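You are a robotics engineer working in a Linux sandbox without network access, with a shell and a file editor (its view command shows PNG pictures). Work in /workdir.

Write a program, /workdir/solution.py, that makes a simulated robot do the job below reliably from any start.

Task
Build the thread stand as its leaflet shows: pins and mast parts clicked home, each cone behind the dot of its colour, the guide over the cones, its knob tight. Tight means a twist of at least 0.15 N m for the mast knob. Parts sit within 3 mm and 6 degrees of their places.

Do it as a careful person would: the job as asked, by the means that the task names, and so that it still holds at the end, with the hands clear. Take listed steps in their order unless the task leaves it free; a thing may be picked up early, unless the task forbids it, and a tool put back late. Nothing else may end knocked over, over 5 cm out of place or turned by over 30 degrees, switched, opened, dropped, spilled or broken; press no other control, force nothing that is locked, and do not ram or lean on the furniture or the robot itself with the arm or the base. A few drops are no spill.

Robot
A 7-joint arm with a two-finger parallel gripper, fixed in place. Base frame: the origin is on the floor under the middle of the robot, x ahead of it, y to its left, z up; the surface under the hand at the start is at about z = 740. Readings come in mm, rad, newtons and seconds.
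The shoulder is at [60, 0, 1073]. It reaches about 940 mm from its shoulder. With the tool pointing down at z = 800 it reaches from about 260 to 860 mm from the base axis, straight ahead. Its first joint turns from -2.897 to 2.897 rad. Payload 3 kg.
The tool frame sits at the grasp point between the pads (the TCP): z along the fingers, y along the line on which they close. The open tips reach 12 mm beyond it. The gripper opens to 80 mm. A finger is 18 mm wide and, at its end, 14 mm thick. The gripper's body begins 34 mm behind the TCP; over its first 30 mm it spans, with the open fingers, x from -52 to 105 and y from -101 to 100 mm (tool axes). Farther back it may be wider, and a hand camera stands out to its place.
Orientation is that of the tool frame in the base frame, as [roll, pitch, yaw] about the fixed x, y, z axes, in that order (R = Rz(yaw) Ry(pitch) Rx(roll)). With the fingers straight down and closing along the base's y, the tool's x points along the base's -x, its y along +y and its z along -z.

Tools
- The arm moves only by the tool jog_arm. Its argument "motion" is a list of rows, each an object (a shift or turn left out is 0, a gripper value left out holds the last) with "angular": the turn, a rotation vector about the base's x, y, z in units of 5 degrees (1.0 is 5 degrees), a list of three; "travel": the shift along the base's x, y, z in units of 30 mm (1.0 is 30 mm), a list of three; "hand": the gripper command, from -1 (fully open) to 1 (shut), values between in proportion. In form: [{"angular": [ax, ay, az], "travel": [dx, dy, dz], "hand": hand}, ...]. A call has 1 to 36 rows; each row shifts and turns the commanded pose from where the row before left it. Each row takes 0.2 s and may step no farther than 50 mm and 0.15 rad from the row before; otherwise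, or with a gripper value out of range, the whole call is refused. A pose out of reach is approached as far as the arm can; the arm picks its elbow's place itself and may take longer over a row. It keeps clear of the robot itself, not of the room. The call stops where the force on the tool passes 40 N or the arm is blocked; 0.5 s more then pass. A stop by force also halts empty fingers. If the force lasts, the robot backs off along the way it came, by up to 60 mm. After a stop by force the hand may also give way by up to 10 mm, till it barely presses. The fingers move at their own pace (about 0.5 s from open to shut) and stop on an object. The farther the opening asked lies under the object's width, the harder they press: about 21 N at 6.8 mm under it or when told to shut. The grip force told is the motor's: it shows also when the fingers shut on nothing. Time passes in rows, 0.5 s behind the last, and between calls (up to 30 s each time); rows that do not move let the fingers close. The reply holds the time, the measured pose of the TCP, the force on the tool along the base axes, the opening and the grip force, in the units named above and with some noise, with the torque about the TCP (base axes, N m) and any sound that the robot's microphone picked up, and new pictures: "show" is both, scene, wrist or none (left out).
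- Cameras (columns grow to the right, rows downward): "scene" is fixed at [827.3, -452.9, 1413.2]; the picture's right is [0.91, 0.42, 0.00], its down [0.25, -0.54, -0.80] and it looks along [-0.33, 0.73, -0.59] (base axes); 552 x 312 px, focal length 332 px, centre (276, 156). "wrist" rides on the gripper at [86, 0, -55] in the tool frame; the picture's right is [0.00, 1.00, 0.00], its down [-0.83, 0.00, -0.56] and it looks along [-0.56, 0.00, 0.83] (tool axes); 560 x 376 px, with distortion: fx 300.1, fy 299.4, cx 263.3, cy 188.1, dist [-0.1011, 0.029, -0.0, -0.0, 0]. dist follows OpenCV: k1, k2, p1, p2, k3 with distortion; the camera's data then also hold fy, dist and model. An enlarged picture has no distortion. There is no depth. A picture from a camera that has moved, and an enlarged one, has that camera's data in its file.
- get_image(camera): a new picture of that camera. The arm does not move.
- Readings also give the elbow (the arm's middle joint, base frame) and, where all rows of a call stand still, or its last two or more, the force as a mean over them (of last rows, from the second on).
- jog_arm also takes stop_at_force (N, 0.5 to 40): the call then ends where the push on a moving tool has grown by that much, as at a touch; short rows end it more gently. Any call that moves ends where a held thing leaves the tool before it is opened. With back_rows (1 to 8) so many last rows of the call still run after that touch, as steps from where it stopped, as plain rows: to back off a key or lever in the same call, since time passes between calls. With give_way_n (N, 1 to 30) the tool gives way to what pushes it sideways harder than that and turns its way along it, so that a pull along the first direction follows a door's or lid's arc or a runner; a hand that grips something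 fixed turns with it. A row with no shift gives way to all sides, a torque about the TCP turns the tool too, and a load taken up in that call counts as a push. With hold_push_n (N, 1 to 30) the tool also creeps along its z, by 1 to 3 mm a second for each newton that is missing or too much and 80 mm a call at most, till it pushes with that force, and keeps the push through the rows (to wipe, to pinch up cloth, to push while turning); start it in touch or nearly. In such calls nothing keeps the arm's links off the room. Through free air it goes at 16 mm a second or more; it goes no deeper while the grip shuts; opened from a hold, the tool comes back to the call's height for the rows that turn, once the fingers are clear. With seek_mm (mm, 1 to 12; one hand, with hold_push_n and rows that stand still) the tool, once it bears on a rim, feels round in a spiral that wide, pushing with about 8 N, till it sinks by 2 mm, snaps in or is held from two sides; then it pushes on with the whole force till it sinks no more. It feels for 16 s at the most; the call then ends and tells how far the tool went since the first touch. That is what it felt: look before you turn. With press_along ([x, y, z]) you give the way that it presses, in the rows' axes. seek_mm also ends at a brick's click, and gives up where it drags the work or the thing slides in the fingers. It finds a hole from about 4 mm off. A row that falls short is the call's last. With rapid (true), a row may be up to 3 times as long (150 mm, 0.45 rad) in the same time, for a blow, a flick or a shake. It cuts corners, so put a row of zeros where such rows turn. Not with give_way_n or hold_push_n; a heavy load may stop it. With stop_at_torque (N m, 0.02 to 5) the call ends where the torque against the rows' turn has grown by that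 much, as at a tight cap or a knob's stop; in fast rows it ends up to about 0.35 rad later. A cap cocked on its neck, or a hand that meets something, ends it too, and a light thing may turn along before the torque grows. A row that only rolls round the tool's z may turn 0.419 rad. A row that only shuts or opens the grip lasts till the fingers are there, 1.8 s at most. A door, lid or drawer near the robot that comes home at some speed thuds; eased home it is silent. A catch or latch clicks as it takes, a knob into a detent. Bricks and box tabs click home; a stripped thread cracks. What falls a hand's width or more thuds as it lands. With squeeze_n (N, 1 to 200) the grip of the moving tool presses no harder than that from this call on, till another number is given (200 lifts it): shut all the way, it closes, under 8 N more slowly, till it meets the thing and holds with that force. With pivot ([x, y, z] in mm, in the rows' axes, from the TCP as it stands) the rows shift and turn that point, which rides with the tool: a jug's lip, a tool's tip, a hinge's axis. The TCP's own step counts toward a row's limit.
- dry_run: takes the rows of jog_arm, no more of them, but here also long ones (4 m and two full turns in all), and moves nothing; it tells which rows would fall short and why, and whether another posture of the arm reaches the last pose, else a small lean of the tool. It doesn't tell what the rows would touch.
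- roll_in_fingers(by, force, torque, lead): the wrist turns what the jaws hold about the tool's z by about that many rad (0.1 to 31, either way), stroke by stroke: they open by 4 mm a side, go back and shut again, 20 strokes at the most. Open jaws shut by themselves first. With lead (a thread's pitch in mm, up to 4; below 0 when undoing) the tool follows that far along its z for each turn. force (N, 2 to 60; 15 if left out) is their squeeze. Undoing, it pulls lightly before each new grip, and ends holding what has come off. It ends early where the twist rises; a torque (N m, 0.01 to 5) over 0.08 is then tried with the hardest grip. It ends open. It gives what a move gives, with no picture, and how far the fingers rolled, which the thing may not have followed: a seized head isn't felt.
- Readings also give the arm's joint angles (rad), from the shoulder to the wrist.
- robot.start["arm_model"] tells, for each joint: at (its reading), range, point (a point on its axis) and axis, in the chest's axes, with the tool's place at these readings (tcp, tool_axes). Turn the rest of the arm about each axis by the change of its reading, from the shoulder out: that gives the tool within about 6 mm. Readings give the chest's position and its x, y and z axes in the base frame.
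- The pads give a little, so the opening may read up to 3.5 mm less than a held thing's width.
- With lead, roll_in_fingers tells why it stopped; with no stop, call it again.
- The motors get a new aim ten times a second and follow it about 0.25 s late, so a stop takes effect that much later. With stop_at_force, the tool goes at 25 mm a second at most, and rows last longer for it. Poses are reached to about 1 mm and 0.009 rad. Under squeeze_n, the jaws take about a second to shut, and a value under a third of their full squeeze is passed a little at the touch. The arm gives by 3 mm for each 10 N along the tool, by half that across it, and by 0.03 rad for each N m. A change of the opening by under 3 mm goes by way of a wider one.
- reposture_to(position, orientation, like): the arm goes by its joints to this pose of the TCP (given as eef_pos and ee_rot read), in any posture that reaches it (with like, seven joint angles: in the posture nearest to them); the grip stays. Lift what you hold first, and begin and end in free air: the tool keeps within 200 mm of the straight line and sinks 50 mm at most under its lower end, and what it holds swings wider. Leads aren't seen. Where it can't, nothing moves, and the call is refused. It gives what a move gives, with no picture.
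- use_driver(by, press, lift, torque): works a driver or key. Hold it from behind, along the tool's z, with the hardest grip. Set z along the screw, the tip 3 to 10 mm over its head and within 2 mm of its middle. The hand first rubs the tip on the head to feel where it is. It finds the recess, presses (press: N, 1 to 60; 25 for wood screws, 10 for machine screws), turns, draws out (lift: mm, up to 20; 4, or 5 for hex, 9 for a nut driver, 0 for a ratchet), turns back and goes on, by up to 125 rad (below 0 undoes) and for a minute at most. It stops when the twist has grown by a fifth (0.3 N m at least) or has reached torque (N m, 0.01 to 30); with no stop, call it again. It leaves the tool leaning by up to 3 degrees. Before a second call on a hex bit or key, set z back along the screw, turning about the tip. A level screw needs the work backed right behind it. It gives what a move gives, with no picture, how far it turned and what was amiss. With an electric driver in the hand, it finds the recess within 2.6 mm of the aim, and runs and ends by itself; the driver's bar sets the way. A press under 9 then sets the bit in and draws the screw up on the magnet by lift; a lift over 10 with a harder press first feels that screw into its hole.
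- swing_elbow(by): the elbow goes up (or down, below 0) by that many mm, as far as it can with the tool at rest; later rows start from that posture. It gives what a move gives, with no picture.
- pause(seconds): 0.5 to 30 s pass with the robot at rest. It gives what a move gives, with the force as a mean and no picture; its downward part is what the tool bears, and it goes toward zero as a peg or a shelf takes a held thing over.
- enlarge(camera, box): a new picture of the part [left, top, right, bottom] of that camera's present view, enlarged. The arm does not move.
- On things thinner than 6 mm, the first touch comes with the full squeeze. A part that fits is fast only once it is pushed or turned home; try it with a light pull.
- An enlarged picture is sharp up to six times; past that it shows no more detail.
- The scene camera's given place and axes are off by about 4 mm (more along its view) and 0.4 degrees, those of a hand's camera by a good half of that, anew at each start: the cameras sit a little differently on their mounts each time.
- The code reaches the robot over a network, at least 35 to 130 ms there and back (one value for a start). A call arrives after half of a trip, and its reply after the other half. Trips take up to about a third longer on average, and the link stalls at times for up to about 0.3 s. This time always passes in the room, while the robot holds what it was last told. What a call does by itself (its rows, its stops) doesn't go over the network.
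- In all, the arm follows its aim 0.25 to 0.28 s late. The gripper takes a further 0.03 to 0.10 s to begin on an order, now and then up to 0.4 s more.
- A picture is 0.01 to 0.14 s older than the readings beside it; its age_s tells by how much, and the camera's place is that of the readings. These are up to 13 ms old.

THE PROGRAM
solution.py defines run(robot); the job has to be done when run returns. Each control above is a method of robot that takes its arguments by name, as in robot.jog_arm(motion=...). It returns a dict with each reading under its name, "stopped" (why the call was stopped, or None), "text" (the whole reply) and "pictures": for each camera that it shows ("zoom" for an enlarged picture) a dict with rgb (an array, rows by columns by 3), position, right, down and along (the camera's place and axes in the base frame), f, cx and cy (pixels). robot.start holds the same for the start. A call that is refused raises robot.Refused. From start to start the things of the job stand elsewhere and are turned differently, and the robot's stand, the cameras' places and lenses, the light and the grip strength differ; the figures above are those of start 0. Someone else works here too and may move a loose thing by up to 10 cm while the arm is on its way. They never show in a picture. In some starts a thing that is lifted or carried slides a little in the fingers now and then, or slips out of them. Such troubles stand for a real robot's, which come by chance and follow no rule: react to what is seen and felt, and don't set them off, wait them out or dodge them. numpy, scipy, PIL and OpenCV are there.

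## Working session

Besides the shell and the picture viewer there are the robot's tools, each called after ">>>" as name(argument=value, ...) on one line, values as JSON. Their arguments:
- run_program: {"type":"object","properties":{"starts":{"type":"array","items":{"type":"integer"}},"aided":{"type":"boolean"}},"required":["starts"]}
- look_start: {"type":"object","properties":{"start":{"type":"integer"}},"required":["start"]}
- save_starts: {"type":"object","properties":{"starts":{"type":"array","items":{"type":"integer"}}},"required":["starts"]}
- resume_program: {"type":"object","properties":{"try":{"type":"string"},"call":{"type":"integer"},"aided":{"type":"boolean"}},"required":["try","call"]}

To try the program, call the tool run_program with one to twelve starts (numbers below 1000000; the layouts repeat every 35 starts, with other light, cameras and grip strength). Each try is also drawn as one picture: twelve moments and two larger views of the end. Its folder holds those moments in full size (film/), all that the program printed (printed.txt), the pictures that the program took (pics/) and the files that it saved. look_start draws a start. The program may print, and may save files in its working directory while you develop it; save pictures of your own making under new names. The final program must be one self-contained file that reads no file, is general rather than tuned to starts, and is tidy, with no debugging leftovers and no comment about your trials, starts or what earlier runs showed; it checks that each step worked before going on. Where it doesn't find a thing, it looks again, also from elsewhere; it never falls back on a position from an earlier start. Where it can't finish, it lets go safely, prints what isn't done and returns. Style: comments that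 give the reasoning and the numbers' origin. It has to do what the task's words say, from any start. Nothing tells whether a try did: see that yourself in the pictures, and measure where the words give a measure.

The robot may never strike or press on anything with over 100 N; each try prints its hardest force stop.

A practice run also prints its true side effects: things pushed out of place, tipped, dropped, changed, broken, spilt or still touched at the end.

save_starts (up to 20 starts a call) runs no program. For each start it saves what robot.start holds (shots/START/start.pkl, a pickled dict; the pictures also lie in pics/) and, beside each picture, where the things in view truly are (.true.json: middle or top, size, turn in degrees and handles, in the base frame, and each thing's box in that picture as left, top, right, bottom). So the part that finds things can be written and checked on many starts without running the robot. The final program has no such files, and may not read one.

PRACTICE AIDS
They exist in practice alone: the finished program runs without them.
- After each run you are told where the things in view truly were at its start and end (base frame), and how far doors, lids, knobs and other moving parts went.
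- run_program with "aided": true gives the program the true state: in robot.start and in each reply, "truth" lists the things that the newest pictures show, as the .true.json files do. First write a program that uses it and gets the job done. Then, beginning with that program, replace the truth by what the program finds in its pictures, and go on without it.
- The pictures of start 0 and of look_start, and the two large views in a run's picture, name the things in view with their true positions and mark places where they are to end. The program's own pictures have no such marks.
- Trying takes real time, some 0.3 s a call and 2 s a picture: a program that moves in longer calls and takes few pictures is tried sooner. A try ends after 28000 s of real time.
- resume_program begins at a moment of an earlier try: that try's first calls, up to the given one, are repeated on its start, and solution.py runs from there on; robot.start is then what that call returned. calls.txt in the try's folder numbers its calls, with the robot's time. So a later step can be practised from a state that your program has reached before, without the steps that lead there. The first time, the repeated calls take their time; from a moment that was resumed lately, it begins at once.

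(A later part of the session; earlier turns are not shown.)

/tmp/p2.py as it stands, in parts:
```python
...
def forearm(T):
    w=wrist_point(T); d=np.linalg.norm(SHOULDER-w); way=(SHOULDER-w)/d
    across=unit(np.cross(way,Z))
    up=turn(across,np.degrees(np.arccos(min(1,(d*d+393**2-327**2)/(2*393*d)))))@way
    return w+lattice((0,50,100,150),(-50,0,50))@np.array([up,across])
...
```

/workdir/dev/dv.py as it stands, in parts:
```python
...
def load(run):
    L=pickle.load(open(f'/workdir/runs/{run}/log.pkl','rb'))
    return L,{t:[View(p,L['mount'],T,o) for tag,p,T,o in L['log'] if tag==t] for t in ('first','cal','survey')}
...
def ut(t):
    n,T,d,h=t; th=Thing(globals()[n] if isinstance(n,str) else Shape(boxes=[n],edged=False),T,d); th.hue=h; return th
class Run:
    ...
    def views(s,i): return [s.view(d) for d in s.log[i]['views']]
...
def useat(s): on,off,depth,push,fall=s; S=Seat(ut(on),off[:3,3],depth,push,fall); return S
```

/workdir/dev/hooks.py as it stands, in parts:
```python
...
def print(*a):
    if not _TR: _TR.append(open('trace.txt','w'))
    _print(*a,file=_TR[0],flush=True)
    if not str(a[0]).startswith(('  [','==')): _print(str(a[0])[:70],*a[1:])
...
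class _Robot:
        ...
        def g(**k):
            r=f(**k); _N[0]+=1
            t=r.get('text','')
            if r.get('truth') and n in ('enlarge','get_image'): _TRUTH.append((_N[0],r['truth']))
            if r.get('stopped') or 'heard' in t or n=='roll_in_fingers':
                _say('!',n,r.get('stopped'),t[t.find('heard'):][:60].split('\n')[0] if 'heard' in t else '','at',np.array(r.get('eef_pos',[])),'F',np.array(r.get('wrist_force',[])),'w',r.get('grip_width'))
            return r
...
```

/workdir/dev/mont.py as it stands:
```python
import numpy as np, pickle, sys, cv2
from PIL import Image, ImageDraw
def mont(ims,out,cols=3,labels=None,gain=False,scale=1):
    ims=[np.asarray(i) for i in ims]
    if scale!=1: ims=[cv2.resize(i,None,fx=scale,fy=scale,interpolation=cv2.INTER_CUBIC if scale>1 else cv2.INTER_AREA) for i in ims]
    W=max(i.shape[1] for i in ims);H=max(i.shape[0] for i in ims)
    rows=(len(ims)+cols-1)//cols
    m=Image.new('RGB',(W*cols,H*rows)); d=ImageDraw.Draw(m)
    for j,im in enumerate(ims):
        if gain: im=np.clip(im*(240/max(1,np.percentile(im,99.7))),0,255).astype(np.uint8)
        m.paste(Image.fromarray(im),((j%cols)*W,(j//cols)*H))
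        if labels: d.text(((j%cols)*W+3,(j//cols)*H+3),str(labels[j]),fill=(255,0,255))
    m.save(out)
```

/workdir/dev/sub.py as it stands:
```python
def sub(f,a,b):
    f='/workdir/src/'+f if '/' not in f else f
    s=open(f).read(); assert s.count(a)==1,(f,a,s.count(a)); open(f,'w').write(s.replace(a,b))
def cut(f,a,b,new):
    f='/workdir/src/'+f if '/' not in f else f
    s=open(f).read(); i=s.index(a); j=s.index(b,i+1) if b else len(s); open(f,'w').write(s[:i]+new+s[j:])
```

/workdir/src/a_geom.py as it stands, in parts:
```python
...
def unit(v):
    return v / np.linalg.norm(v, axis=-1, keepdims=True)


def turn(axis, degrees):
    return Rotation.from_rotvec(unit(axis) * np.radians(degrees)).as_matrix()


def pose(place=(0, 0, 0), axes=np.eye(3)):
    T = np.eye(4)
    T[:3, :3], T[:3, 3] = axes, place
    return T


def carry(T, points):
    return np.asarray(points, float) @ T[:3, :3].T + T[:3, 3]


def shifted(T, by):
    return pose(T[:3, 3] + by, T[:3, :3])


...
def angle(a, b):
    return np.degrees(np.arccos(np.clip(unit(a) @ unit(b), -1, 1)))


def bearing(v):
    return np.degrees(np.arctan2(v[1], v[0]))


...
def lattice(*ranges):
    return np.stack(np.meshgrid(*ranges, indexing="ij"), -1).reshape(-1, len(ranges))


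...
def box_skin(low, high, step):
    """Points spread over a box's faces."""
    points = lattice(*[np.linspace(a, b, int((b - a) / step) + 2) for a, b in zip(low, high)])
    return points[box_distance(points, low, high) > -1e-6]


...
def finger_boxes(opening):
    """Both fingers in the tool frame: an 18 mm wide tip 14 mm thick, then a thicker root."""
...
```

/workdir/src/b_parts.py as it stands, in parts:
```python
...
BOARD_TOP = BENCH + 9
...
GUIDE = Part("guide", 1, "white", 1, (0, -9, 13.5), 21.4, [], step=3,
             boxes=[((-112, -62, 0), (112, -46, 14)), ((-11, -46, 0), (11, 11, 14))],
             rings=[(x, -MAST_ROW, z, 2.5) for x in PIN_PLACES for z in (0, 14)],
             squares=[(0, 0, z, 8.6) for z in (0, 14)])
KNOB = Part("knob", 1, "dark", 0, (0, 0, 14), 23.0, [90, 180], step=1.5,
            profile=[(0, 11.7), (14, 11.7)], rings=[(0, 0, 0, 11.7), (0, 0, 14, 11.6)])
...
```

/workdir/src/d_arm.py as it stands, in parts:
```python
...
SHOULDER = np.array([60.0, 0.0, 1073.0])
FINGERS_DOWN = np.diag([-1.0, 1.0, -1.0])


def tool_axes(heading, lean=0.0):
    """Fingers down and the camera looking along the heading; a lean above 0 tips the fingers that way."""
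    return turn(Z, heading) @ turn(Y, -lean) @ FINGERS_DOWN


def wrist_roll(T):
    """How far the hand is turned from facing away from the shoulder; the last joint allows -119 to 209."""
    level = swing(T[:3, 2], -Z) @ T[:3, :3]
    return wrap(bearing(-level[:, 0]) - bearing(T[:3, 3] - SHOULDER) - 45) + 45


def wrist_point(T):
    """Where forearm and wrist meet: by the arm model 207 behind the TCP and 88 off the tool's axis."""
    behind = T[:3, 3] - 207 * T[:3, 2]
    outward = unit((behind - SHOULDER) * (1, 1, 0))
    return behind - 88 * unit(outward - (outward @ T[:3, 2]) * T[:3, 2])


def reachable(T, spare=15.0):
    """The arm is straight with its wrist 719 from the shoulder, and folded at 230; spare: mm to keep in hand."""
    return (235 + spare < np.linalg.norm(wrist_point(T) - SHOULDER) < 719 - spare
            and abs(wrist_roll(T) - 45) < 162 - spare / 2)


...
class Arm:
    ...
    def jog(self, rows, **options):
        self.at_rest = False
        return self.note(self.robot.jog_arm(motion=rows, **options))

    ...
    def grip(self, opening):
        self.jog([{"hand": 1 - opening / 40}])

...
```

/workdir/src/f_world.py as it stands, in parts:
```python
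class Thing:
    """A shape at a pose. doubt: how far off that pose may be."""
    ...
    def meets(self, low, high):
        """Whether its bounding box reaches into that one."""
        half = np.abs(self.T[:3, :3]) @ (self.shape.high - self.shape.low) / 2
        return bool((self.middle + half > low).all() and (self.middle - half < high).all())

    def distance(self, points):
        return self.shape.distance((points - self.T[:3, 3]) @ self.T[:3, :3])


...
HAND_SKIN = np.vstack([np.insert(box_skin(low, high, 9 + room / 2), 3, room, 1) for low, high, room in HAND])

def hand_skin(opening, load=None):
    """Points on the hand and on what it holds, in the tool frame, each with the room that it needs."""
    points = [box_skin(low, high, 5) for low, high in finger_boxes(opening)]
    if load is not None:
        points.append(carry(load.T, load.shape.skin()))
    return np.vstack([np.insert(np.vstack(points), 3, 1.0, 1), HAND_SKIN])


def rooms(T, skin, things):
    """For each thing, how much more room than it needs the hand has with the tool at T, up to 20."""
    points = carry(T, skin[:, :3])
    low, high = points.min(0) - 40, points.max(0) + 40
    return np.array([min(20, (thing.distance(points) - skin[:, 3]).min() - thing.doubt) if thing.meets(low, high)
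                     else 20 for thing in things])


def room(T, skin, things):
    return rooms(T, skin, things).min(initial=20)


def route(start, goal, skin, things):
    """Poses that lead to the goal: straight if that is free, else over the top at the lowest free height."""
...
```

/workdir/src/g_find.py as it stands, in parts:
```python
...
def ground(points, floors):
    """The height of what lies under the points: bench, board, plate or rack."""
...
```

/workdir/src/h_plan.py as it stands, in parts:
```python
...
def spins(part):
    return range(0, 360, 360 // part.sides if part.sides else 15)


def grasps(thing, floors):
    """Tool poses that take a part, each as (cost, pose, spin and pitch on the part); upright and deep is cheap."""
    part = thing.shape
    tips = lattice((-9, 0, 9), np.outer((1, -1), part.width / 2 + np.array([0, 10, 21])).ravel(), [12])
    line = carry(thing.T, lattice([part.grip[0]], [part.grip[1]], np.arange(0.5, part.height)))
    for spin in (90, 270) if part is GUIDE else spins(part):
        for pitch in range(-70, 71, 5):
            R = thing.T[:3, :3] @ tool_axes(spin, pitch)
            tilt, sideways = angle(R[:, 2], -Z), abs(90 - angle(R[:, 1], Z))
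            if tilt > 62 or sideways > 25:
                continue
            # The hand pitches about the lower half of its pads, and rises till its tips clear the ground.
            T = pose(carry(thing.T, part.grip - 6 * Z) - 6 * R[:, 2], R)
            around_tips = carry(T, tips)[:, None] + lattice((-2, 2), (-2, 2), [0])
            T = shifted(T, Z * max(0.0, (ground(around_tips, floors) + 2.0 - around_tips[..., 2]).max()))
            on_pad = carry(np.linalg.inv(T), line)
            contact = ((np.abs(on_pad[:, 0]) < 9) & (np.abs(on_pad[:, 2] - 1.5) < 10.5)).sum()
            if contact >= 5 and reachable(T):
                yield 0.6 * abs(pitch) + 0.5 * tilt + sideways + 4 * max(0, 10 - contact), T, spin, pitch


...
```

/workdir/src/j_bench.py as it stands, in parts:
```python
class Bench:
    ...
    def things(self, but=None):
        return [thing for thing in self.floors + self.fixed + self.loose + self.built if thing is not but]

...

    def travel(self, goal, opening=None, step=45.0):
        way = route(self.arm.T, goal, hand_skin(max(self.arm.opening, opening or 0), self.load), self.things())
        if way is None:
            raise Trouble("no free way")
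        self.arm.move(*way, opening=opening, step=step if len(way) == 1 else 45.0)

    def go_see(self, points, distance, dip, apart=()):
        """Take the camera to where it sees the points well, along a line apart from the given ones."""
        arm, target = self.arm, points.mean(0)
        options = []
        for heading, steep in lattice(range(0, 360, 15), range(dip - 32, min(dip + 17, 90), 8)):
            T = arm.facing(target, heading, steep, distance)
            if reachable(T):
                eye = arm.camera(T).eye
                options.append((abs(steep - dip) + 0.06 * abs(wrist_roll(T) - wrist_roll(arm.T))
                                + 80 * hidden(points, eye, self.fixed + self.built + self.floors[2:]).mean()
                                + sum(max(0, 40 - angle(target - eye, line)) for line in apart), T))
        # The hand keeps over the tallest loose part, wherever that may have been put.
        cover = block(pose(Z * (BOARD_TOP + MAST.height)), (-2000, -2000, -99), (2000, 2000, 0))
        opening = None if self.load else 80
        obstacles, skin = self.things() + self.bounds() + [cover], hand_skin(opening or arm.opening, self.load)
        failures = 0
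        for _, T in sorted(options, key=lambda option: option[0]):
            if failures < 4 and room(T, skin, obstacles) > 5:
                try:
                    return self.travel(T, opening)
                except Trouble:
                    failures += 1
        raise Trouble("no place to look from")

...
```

View /workdir/pics/a.png

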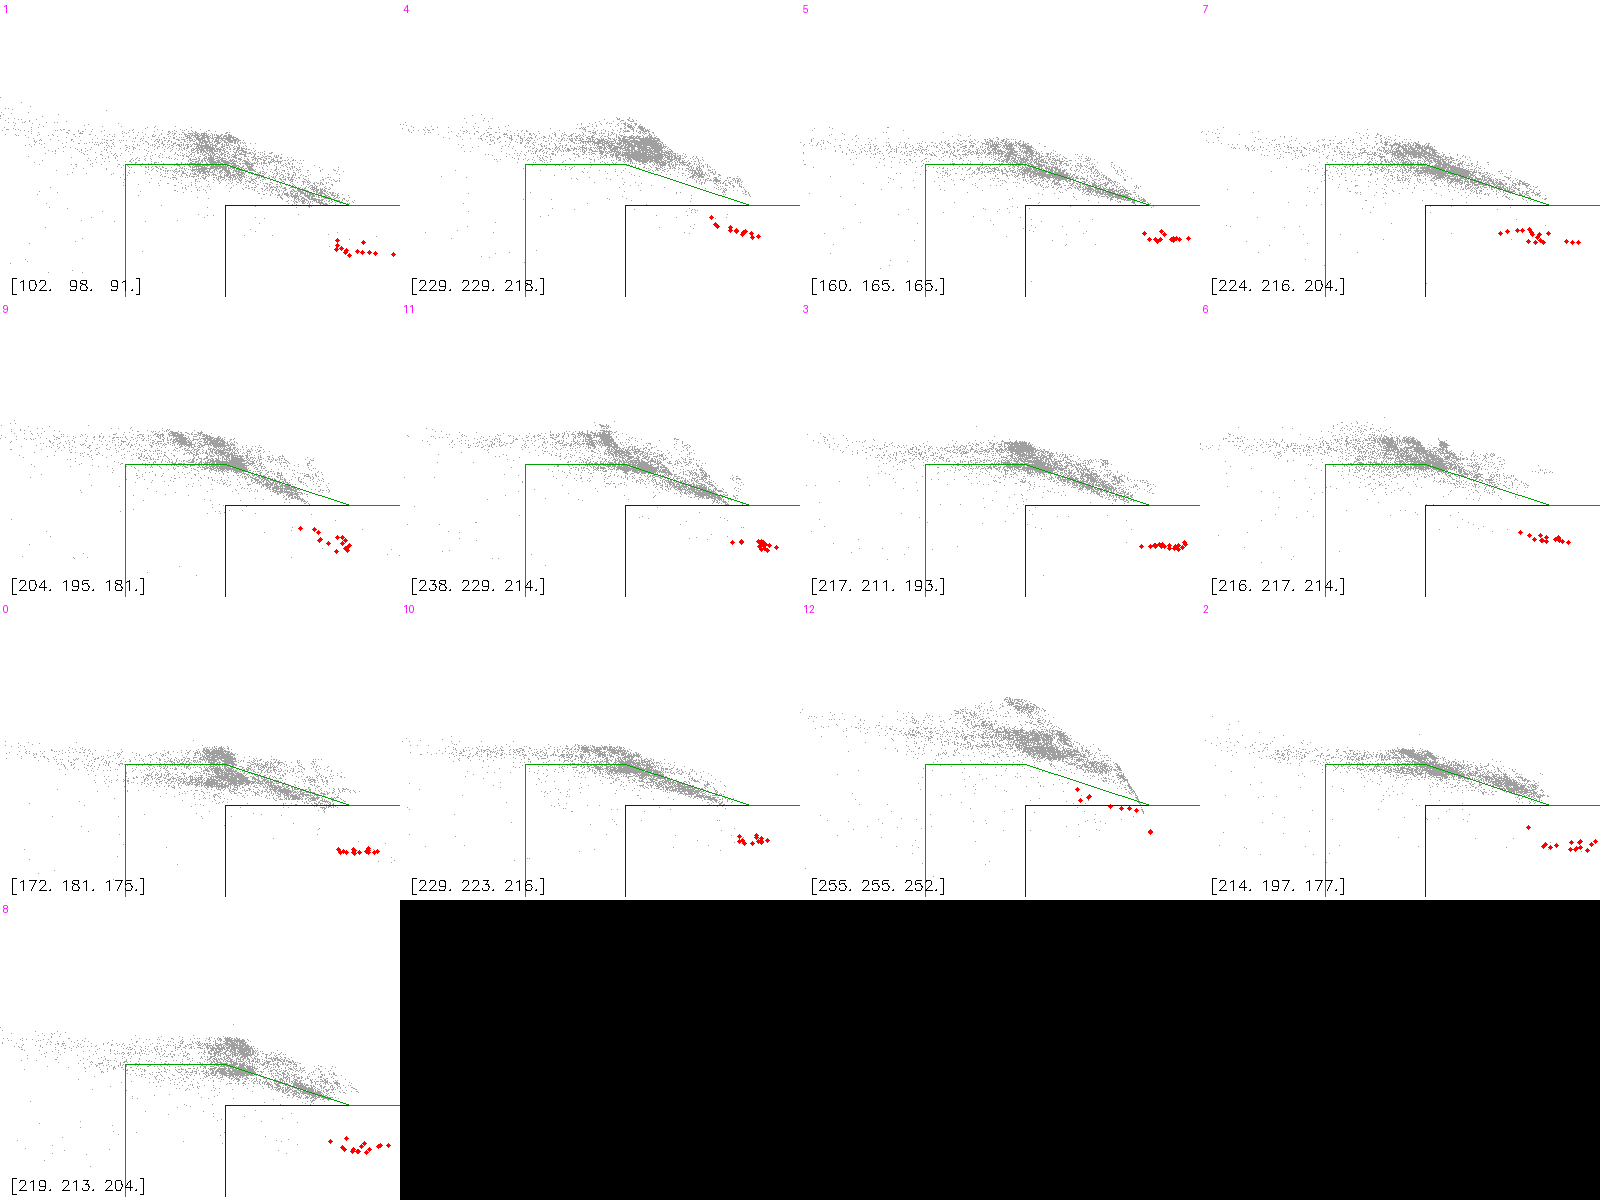

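```bash
cd /workdir; grep -n -B12 -A22 "go over its pin" runs/015_start2/trace.txt | cut -c1-200; grep -h -B4 -A7 "stands on the rim" runs/015_start{9,8,10,12}/trace.txt | cut -c1-150
```

```text
196-  [564 830s] locate 168 CAP 1 q0.66 [-31.    2.7  75. ] d [0.6 1.  0. ] tilt 0.0 TRUE [0.2 0.4 0.6] 0
197-== 14 cap None cpu 197
198-  [564 830s] plan 169 cap 0 PIN roll 78 tilt 4 pitch 5 open 44 0.3s
199-  [567 834s] locate 170 CAP 1 q0.71 [-390.8   53.1  -27.9] d [-0.6 -0.2  0.3] tilt 0.0 TRUE [-0.5  0.6  0.1] 0
200-  [567 834s] plan 171 cap 0.0 PIN roll -1 tilt 5 pitch 5 open 44 0.4s
201-  [570 837s] locate 172 CAP 1 q0.65 [-390.8   53.1  -27.9] d [ 0.1 -0.  -0. ] tilt 0.0 TRUE [-0.5  0.6  0.1] 0
202-  [570 837s] locate 173 CAP 2 q0.70 [-390.8   53.1  -27.9] d [-0.1  0.   0. ] tilt 0.0 TRUE [-0.5  0.6  0.1] 0
203-  [570 837s] plan 174 cap 0.0 PIN roll 6 tilt 5 pitch 5 open 44 0.3s
204-  [580 848s] held 175 q20/49 foot [ 0.3 -0.1 13. ] d [-0.1 -0.4 -1.7] turn 0.2 w30.9 TRUE [-0.9  0.3  0.1] 4
205-  [586 856s] held 176 q52/75 foot [ 9.1 -0.4 19.7] d [ 8.8 -0.4  6.7] turn 37.4 w30.9 TRUE [-5.6 -0.2 -7.8] 4
206-  [586 856s] target 177 PIN [-0.7 -0.5 -0. ] q0.69
207-  [595 866s] ! jog_arm stopped in row 4: the force on the tool changed by as much as was asked; the commanded pose now lies on the row's line, as far along as the tool got  at [509.6 423.  890.4] 
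208:cap: it doesn't go over its pin
209-  [601 872s] held 178 q36/69 foot [ 9.7  0.1 20.3] d [0.5 0.5 0.5] turn 1.5 w30.0 TRUE [-8.6 -0.2 -9.5] 28
210-  [601 872s] target 179 PIN [0.2 0.6 0. ] q0.21
211-  [608 880s] held 180 q61/76 foot [ 9.9 -0.  20.4] d [ 0.2 -0.1  0.1] turn 0.3 w29.9 TRUE [-7.5  0.1 -6.2] 27
212-  [608 880s] target 181 PIN [-0.1  0.3  0. ] q0.35
213-  [611 883s] ! jog_arm stopped in row 4: the force on the tool changed by as much as was asked; the commanded pose now lies on the row's line, as far along as the tool got  at [507.5 421.5 882. ] 
214-  [615 889s] locate 182 CAP 1 q0.22 [38.9  5.5 75.2] d [5.4 1.5 0. ] tilt 0.0 TRUE [-5.3 -0.3 19.5] 26
215-  [618 892s] locate 183 CAP 1 q0.24 [39.3  4.8 75.2] d [5.2 0.7 0. ] tilt 0.0 TRUE [-5.1  0.5 19.5] 26
216-  [621 896s] locate 184 CAP 1 q0.20 [36.1  0.  75.1] d [-0.4 -0.4 -0. ] tilt 0.0 TRUE [ 0.6  1.7 19.5] 26
217-  [630 914s] discover 185 cap False 0/1 [] [25, 24, 24, 23] 6s
218-  [630 914s] discover 186 cap True 0/1 [] [34, 27, 23, 22] 25s
219-  [654 960s] discover 187 cap False 0/1 [] [21, 20, 19, 19] 8s
220-  [654 960s] discover 188 cap True 0/1 [] [31, 26, 24, 21] 64s
221-cap: it is neither seen in its place nor anywhere else
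222-== 15 cap None cpu 263
223-  [654 960s] plan 189 cap 0 PIN roll -7 tilt 15 pitch 15 open 44 0.5s
224-  [657 994s] locate 190 CAP 1 q0.74 [-307.2  138.9  -35.8] d [ 0.8 -1.1  0.7] tilt 3.0 TRUE [-1.   1.8 -0.7] 0
225-  [657 994s] plan 191 cap 0.0 PIN roll -7 tilt 16 pitch 15 open 44 0.5s
226-  [660 998s] locate 192 CAP 1 q0.68 [-308.7  139.8  -37.6] d [-0.5  1.7 -1.8] tilt 0.8 TRUE [-0.9  0.2  1. ] 0
227-  [660 998s] locate 193 CAP 2 q0.66 [-308.4  138.8  -36.6] d [-0.4 -0.9  1. ] tilt 0.0 TRUE [-0.4  1.1  0. ] 0
228-  [660 998s] plan 194 cap 0.0 PIN roll -13 tilt 15 pitch 15 open 44 0.5s
229-  [672 1012s] held 195 q70/72 foot [ 2.5 -0.4 15.1] d [ 0.1 -0.2  0. ] turn 0.4 w29.9 TRUE [-0.5  0.4 -0.7] 0
230-  [678 1020s] held 196 q59/73 foot [ 2.5 -0.2 14.9] d [-0.   0.2 -0.3] turn 0.3 w29.9 TRUE [-0.8  0.3  0.5] 0
  [129 188s] target 47 PLATE [-0.6 -0.5 -0. ] q0.77
  [133 192s] held 48 q67/71 foot [ -0.7  -1.3 103.6] d [ 0.1 -0.5 -0.3] turn 0.1 w8.7 TRUE [ 0.8  1.  -0.6] 0
  [133 192s] target 49 PLATE [-0.1 -0.1  0. ] q0.73
  [143 203s] press 4 {}  foot [31.8 -1.4  1.3] F [-1.2  0.3  4.8] 
pin: it stands on the rim
  [149 207s] held 50 q74/82 foot [ -0.7  -1.4 103.2] d [ 0.  -0.1 -0.4] turn 0.2 w8.7 TRUE [ 0.2  0.8 -0.3] 0
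  [149 207s] target 51 PLATE [ 0.   0.1 -0. ] q0.76
  [153 210s] held 52 q70/70 foot [ -0.5  -1.7 103.3] d [ 0.2 -0.3  0.1] turn 0.1 w8.7 TRUE [ 0.5  0.7 -0.6] 0
  [153 210s] target 53 PLATE [-0.  0.  0.] q0.72
  [163 222s] press 4 {}  foot [32.8 -1.3 -5.2] F [ 0.4 -0.4  1.7] 
  [164 222s] ! jog_arm stopped in row 36: it sank and bears again, or is held from two sides; the commanded pose is now the measured one heard: snap a
  [164 231s] press 8 {'rows': 36, 'seek_mm': 4} snap foot [ 29.9  -2.5 -16.1] F [ 1.2 -1.2 -0.9] stopped in row 36: it sank and bears again, or is hel
--
  [145 194s] target 80 PLATE [ 0.6 -0.1  0. ] q0.78
  [151 199s] held 81 q79/79 foot [ -1.2   0.4 104.6] d [0.1 0.2 0.1] turn 0.0 w8.3 TRUE [-0.2 -0.1 -0.1] 1
  [151 199s] target 82 PLATE [ 0.2  0.2 -0. ] q0.75
  [156 205s] press 4 {}  foot [35.4  0.4 -3.1] F [-1.1  1.   2.8] 
pin: it stands on the rim
  [162 210s] held 83 q83/83 foot [ -1.5   0.9 104.5] d [-0.3  0.5 -0.1] turn 0.3 w8.3 TRUE [ 0.1  0.1 -0.6] 1
  [162 210s] target 84 PLATE [-0.4 -0.   0. ] q0.74
  [166 213s] held 85 q77/78 foot [ -1.4   0.7 104.4] d [ 0.1 -0.2 -0.2] turn 0.1 w8.3 TRUE [-0.3 -0.2 -0.5] 1
  [166 213s] target 86 PLATE [ 0.2  0.1 -0. ] q0.74
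  [175 223s] press 4 {}  foot [35.2 -0.4 -8.3] F [-0.7 -0.8  2.6] 
  [176 223s] ! jog_arm stopped in row 36: it sank and bears again, or is held from two sides; the commanded pose is now the measured one heard: snap a
  [176 232s] press 8 {'rows': 36, 'seek_mm': 4} snap foot [ 34.6   0.  -18.7] F [0.  0.3 0.3] stopped in row 36: it sank and bears again, or is held f
--
  [184 255s] target 111 PLATE [-0.  -0.6 -0. ] q0.57
  [188 259s] held 112 q73/74 foot [ 16.2  -0.3 101.5] d [0.1 0.  0.2] turn 0.0 w8.2 TRUE [ 0.1  0.1 -1.2] 1
  [188 259s] target 113 PLATE [ 0.2 -0.   0. ] q0.55
  [198 271s] press 4 {}  foot [100.2  -1.5  -1.9] F [-0.7 -0.6  3.9] 
pin: it stands on the rim
  [204 275s] held 114 q82/82 foot [ 16.2  -0.2 101.6] d [-0.   0.1  0.1] turn 0.1 w8.2 TRUE [-0.1  0.8 -0.4] 0
  [204 275s] target 115 PLATE [-0.1  0.2  0. ] q0.55
  [208 279s] held 116 q74/74 foot [ 16.5  -0.4 101.8] d [ 0.2 -0.2  0.2] turn 0.2 w8.2 TRUE [-0.5  0.3 -0.8] 1
  [208 279s] target 117 PLATE [ 0.2 -0.2 -0. ] q0.57
  [218 291s] press 4 {}  foot [100.5   0.   -9.1] F [-0.3  0.1  2.6] 
  [219 291s] ! jog_arm stopped in row 36: it sank and bears again, or is held from two sides; the commanded pose is now the measured one heard: snap a
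  [219 300s] press 8 {'rows': 36, 'seek_mm': 4} snap foot [100.1  -0.1 -19.5] F [ 0.7 -0.5  0.2] stopped in row 36: it sank and bears again, or is hel
--
  [88 160s] target 22 PLATE [ 0.2 -0.1  0. ] q0.64
  [92 164s] held 23 q63/65 foot [-0.1  0.2 98.9] d [ 0.3 -0.1  0.7] turn 0.2 w8.2 TRUE [-1.  -0.1  4.5] 0
  [92 164s] target 24 PLATE [-0.2  0.2 -0. ] q0.64
  [95 169s] press 4 {}  foot [-101.9   -3.2    3.1] F [ 0.4 -0.3  0.7] 
pin: it stands on the rim
  [101 173s] held 25 q68/75 foot [ -0.8   0.3 102.5] d [-0.7  0.1  3.6] turn 0.4 w8.2 TRUE [0.1 0.1 1. ] 1
  [101 173s] target 26 PLATE [-0.1  0.   0. ] q0.65
  [105 176s] held 27 q66/67 foot [ -0.7   0.2 102.6] d [ 0.1 -0.1  0.1] turn 0.1 w8.2 TRUE [-0.1  0.1  0.2] 1
  [105 176s] target 28 PLATE [-0.3 -0.  -0. ] q0.62
  [115 187s] press 4 {}  foot [-102.2   -3.7   -1.8] F [ 0.2 -0.2  2.2] 
  [116 187s] ! jog_arm stopped in row 36: it sank and bears again, or is held from two sides; the commanded pose is now the measured one heard: snap a
  [116 195s] press 8 {'rows': 36, 'seek_mm': 4} snap foot [-103.4   -3.4  -12.4] F [ 0.3 -0.9 -0.6] stopped in row 36: it sank and bears again, or is 
```

```bash
cd /workdir; export OMP_NUM_THREADS=1; python3 - <<'EOF'
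exec(open('/workdir/dev/dv.py').read())
R=Run('015_start2')
ims=[];lab=[]
for i in (175,176,178):
    e=R.log[i]; print(i,np.round(e['q'],2)); ims+=R.ims(i); lab+=[str(i)]*len(R.views(i))
R=Run('015_start4')
for i in (226,243,244):
    e=R.log[i]; print(i,np.round(e['q'],2)); ims+=R.ims(i)[:1]; lab+=[str(i)]
ims+=R.ims(241); lab+=['241']*2
mont(ims,'/workdir/pics/a.png',3,lab)
EOF
```

```text
175 [0.   0.2  0.41 0.5  0.49]
176 [0.   0.52 0.53 0.76 0.76]
178 [0.   0.36 0.69 0.7  0.7 ]
226 [0.   0.19 0.43 0.25 0.25]
243 [0.   0.17 0.63 0.45 0.43]
244 [0.   0.43 0.62 0.43 0.44]
```

View /workdir/pics/a.png

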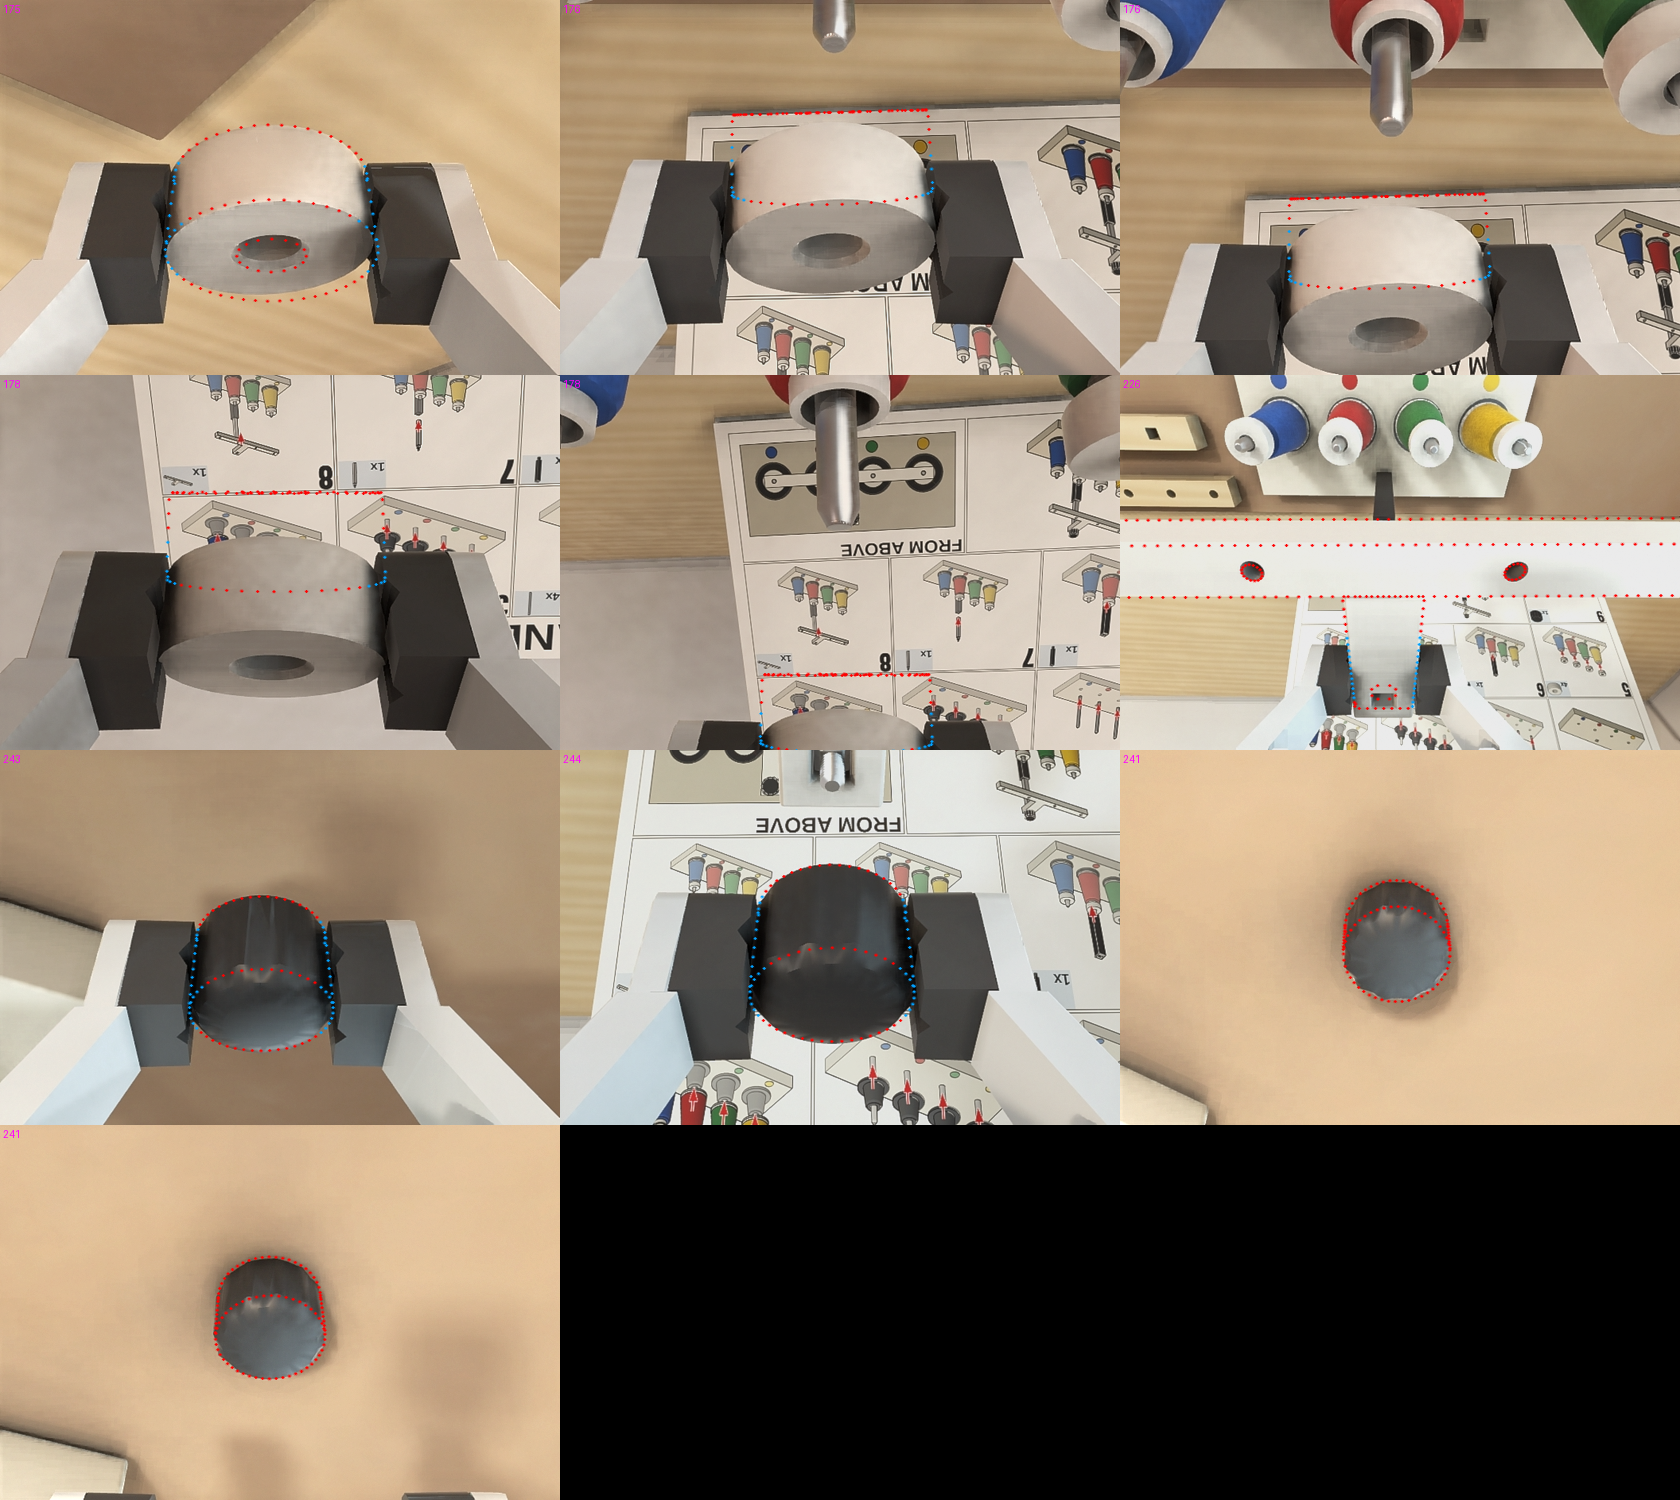

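```bash
cd /workdir; grep -h -A12 "== 19 knob\|== knob" runs/01[45]_start*/trace.txt | grep -m12 "held" | cut -c1-120; cat > /tmp/e2.py <<'EOF'
exec(open('/workdir/dev/sub.py').read())
# ---- forearm in the collision model
sub('d_arm.py','''def reachable(T, spare=15.0):''','''def forearm(T):
    """Points along the forearm, which is 393 long and rises to the elbow; the upper arm is 327 long."""
    wrist = wrist_point(T)
    span = np.linalg.norm(SHOULDER - wrist)
    inward = (SHOULDER - wrist) / span
    upward = unit(Z - inward[2] * inward)
    cosine = min(1.0, (span ** 2 + 393 ** 2 - 327 ** 2) / (2 * 393 * span))
    along = cosine * inward + np.sqrt(1 - cosine ** 2) * upward
    return wrist + FOREARM @ np.array([along, unit(np.array([inward[1], -inward[0], 0]))])


def reachable(T, spare=15.0):''')
sub('d_arm.py','''FINGERS_DOWN = np.diag([-1.0, 1.0, -1.0])
''','''FINGERS_DOWN = np.diag([-1.0, 1.0, -1.0])
FOREARM, FOREARM_RADIUS = lattice((0, 50, 100, 150), (-50, 0, 50)), 55
''')
sub('d_arm.py','''        self.jog([{"hand": 1 - opening / 40}])''','''        self.jog([{"hand": 1 - min(opening, 80) / 40}])''')
cut('f_world.py','def rooms(T, skin, things):','def room(T','''def rooms(T, skin, things):
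    """For each thing, how much more room than they need the hand and forearm have with the tool at T, up to 20."""
    points = np.vstack([carry(T, skin[:, :3]), forearm(T)])
    needs = np.r_[skin[:, 3], np.full(len(FOREARM), FOREARM_RADIUS)]
    low, high = (points - needs[:, None]).min(0) - 25, (points + needs[:, None]).max(0) + 25
    return np.array([min(20, (thing.distance(points) - needs).min() - thing.doubt) if thing.meets(low, high)
                     else 20 for thing in things])


''')
sub('f_world.py','''def hand_skin(opening, load=None):
    """Points on the hand and on what it holds, in the tool frame, each with the room that it needs."""
    points = [box_skin(low, high, 5) for low, high in finger_boxes(opening)]
    if load is not None:
        points.append(carry(load.T, load.shape.skin()))
    return np.vstack([np.insert(np.vstack(points), 3, 1.0, 1), HAND_SKIN])
''','''@functools.lru_cache(100)
def hand_skin(opening):
    """Points on the hand, in the tool frame, each with the room that it needs."""
    fingers = np.vstack([box_skin(low, high, 5) for low, high in finger_boxes(opening)])
    return np.vstack([np.insert(fingers, 3, 1.0, 1), HAND_SKIN])
''')
sub('j_bench.py','''    def travel(self, goal, opening=None, step=45.0):
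        way = route(self.arm.T, goal, hand_skin(max(self.arm.opening, opening or 0), self.load), self.things())
''','''    def skin(self, opening):
        """Points on the hand and on what it holds, while the fingers go to that opening."""
        skin = hand_skin(max(self.arm.opening, opening or 0))
        if self.load:
            return np.vstack([skin, np.insert(carry(self.load.T, self.load.shape.skin()), 3, 1.0, 1)])
        return skin

    def travel(self, goal, opening=None, step=45.0):
        way = route(self.arm.T, goal, self.skin(opening), self.things())
''')
sub('j_bench.py','hand_skin(opening or arm.opening, self.load)','self.skin(opening)')
# ---- planner
cut('h_plan.py','def grasps(thing, floors):',None,'''class Grasp:
    """A tool pose that takes a part. aside: how far the closing fingers first drag the part, as a vector."""

    def __init__(self, T, cost, way, aside):
        self.T, self.cost, self.way, self.aside = T, cost, way, aside
        self.opening = None


def on_pad(T, line):
    """For how many mm a line of points on a part, 1 mm apart, lies against the pads."""
    points = (line - T[:3, 3]) @ T[:3, :3]
    return ((np.abs(points[:, 0]) < 9) & (np.abs(points[:, 2] - 1.5) < 10.5)).sum()


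def grasps(thing, floors, awkward):
    """The ways to take a part; upright and deep is cheap.

    Awkward ones are for a round part that is fenced in or at the end of the reach: the hand may then be
    canted, stand beside the part, take it by its top and stretch out almost fully.
    """
    part = thing.shape
    line = carry(thing.T, lattice([part.grip[0]], [part.grip[1]], np.arange(0.5, part.height)))
    cants, rises, offsets = (range(-20, 21, 5), (0, 5, 10), (0, -10, 10, -20, 20)) if awkward else ([0], [0], [0])
    pitches = range(-35, 36, 5) if awkward else range(-70, 71, 5)
    for spin, pitch, cant in itertools.product((90, 270) if part is GUIDE else spins(part), pitches, cants):
        R = thing.T[:3, :3] @ turn(Z, spin) @ turn(X, cant) @ tool_axes(0, pitch)
        tilt, sideways = angle(R[:, 2], -Z), abs(90 - angle(R[:, 1], Z))
        if tilt > 62 or sideways > 25:
            continue
        flank = thing.T[:3, :3] @ turn(Z, spin) @ Y * part.width / 2
        for rise, offset in itertools.product(rises, offsets):
            # The hand pitches about the lower half of its pads, and rises till its tips clear the ground.
            aside = offset * unit(flank * (1, 1, 0))
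            T = pose(carry(thing.T, part.grip + (rise - 6) * Z) - 6 * R[:, 2] + aside, R)
            if not reachable(T, 5 if awkward else 15):
                continue
            spread = part.width / 2 + np.linspace(0, 21 + abs(offset), 4)
            tips = carry(T, lattice((-11, 0, 11), np.r_[spread, -spread], [12]))[:, None] + lattice((-2, 2), (-2, 2), [0])
            T = shifted(T, Z * max(0.0, (ground(tips, floors) + 2.0 - tips[..., 2]).max()))
            contact = min(on_pad(T, line + by) for by in (aside + flank, aside - flank, -np.sign(offset) * flank))
            if contact >= 5:
                cost = (0.6 * abs(pitch) + 0.5 * tilt + sideways + 4 * max(0, 10 - contact)
                        + 0.4 * abs(offset) + 8 * (not reachable(T, 9)))
                yield Grasp(T, cost, (spin if part is GUIDE else 0, pitch), aside)


def plan_release(load, seat, things, roll):
    """The best (cost, tool pose) at which to let go of the load at its seat, or None."""
    part = load.shape
    if part is KNOB and seat.push and angle(load.T[:3, 2], -Z) > 8:
        return None    # it is turned about the tool's axis
    skin = hand_skin(part.width + 10)
    options = []
    for spin in spins(part):
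        T = seat.T @ pose(axes=turn(Z, spin)) @ np.linalg.inv(load.T)
        if reachable(T) and reachable(shifted(T, Z * (seat.depth + 40))):
            # Room to roll either way is worth more than a short way; the knob needs it for its strokes.
            options.append((0.02 * abs(wrist_roll(T) - roll) + 0.2 * max(0, abs(wrist_roll(T) - 45) - 110), T))
    best = None
    for cost, T in sorted(options, key=lambda option: option[0]):
        lowest = None
        for fall in np.arange(seat.fall, -1, -3.0):
            if not best or cost + 0.3 * fall < best[0]:
                spare = room(shifted(T, Z * fall), skin, things)
                if spare < 0:
                    break
                lowest = cost + 0.3 * fall + (0 if seat.fall > 5 else max(0, 4 - spare)), shifted(T, Z * fall)
        if lowest and (not best or lowest[0] < best[0]) and all(
                room(shifted(T, Z * up), skin, things) >= 0 for up in np.arange(seat.fall + 15, seat.depth + 40, 15)):
            best = lowest
    return best


APPROACH = 55.0   # the hand's last look is from this far back along its fingers


def backed(T, by=APPROACH):
    return shifted(T, -by * T[:3, 2])


def plan_grasp(thing, seat, floors, others, roll, avoid=(), least=0.0, awkward=False):
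    """The best grasp from which a part can be put on a seat (if one is given), or None.

    avoid: tool poses that have failed; least: the room that the hand must have to spare.
    """
    part = thing.shape
    options = list(grasps(thing, floors, awkward))
    for grasp in options:
        failed = any(np.abs(grasp.T - bad)[:3, :3].max() < 0.3 for bad in avoid)
        grasp.cost += 0.03 * abs(wrist_roll(grasp.T) - roll) + 30 * failed
    releases, best, best_cost = {}, None, np.inf
    for grasp in sorted(options, key=lambda grasp: grasp.cost):
        T = grasp.T
        way = [T] + [backed(T, by) for by in (15, 35, APPROACH)] + [shifted(T, Z * up) for up in (20, 40)]
        if grasp.cost >= best_cost:
            break
        if not all(reachable(U, 5) for U in way):
            continue
        dragged = carry(thing.T, part.hull) + grasp.aside + 2 * Z
        if grasp.aside.any() and any(other.distance(dragged).min() < 0 for other in floors + others):
            continue
        for gap, penalty in ((14, 0), (8, 8)):
            opening = min(80, round(part.width + gap + 2 * np.linalg.norm(grasp.aside)))
            skin = hand_skin(opening)
            if room(T, skin, others) < least or room(T, skin, [Thing(part, thing.T)] + floors) < 0:
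                continue
            spare = min(room(U, skin, others) for U in way)
            cost = grasp.cost + penalty + 2.5 * max(0, 8 - spare)
            if spare < least or cost >= best_cost:
                continue
            if seat:
                if grasp.way not in releases:
                    releases[grasp.way] = plan_release(Thing(part, np.linalg.inv(T) @ thing.T), seat, floors + others, roll)
                cost += releases[grasp.way][0] if releases[grasp.way] else np.inf
            if cost < best_cost:
                best, best_cost, grasp.opening = grasp, cost, opening
    return best
''')
EOF
python3 /tmp/e2.py; cat > /tmp/p3.py <<'EOF'
exec(open('/workdir/dev/dv.py').read())
for a in sys.argv[1:]:
    name,i=a.split(':'); R=Run(name); e=R.log[int(i)]; th=ut(e['thing']); floors=[ut(t) for t in e['floors']]; others=[ut(t) for t in e['others']]
    for t in others:
        if t.doubt==8: t.doubt=3
    floors[1].T=pose(floors[1].T[:3,3]*(1,1,0)+Z*BOARD_TOP,turn(Z,bearing(floors[1].T[:3,0])))
    for seat,least,awk in ((useat(e['seat']),0,False),(None,0,True),(None,-3,True)):
        t0=time.time(); g=plan_grasp(th,seat,floors,others,e['roll'],(),least,awk)
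        print(a,least,awk,'%.1fs'%(time.time()-t0),g and ('roll %.0f tilt %.0f side %.0f pitch %d aside %.0f open %d z %.1f d %.0f room %.1f cost %.0f'%(wrist_roll(g.T),angle(g.T[:3,2],-Z),90-angle(g.T[:3,1],Z),g.way[1],np.linalg.norm(g.aside),g.opening,g.T[2,3]-th.T[2,3],np.linalg.norm(wrist_point(g.T)-SHOULDER),room(g.T,hand_skin(g.opening),others),g.cost)),flush=True)
        if g: break
EOF
export OMP_NUM_THREADS=1; (python3 /tmp/p3.py 015_start11:120 015_start11:6 015_start10:234 015_start8:7 015_start8:6 > /tmp/o1 & python3 /tmp/p3.py 015_start0:124 015_start8:128 > /tmp/o2; wait); cat /tmp/o1 /tmp/o2
```

```text
  [755 1148s] held 216 q59/63 foot [ 0.4 -0.2 12.7] d [-0.  -0.4 -1.7] turn 0.1 w23.1
  [761 1158s] held 217 q57/57 foot [ 0.4  0.  12.3] d [-0.   0.2 -0.4] turn 0.0 w23.1
  [765 1161s] held 219 q58/58 foot [ 0.4 -0.  12.3] d [ 0. -0. -0.] turn 0.0 w23.1
  [770 1166s] held 237 q64/64 foot [-0.6 -0.4 12.1] d [-0.  -0.6 -1.3] turn 0.1 w22.8
  [774 1173s] held 238 q59/59 foot [-0.6  0.  12.1] d [ 0.   0.4 -0. ] turn 0.0 w22.8
  [778 1176s] held 240 q60/60 foot [-0.6 -0.1 12.1] d [-0.  -0.1  0.1] turn 0.0 w22.8
  [703 1038s] held 233 q50/73 foot [-0.6 -0.3 13.2] d [-1.   0.1 -1.1] turn 4.0 w22.6
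  [707 1044s] held 234 q70/70 foot [-0.6 -0.1 13.4] d [-0.   0.1  0.1] turn 0.1 w22.6
  [711 1047s] held 236 q72/72 foot [-0.5 -0.1 13. ] d [ 0.   0.1 -0.4] turn 0.1 w22.6
  [655 1026s] held 216 q60/61 foot [-0.5 -0.  12.8] d [-0.   0.1 -1.4] turn 0.2 w22.8
  [661 1034s] held 217 q64/64 foot [-0.5 -0.1 12.7] d [-0.  -0.1 -0. ] turn 0.1 w22.8
  [665 1037s] held 219 q61/61 foot [-0.5 -0.3 12.5] d [-0.  -0.2 -0.2] turn 0.0 w22.8
015_start11:120 0 False 0.5s None
015_start11:120 0 True 8.7s roll 49 tilt 11 side -5 pitch 10 aside 10 open 64 z 31.9 d 708 room 6.6 cost 22
015_start11:6 0 False 1.0s roll 28 tilt 10 side 0 pitch 10 aside 0 open 44 z 21.9 d 702 room 10.9 cost 11
015_start10:234 0 False 0.4s roll 56 tilt 0 side -0 pitch 0 aside 0 open 44 z 13.9 d 562 room 20.0 cost 0
015_start8:7 0 False 1.4s roll -38 tilt 11 side 1 pitch 10 aside 0 open 44 z 20.8 d 648 room 20.0 cost 14
015_start8:6 0 False 1.8s roll -88 tilt 0 side -0 pitch 0 aside 0 open 44 z 22.0 d 523 room 20.0 cost 0
015_start0:124 0 False 0.2s None
015_start0:124 0 True 8.6s None
015_start0:124 -3 True 8.9s None
015_start8:128 0 False 0.4s None
015_start8:128 0 True 15.7s roll 50 tilt 14 side -10 pitch 10 aside 20 open 80 z 26.8 d 714 room 1.8 cost 40
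```

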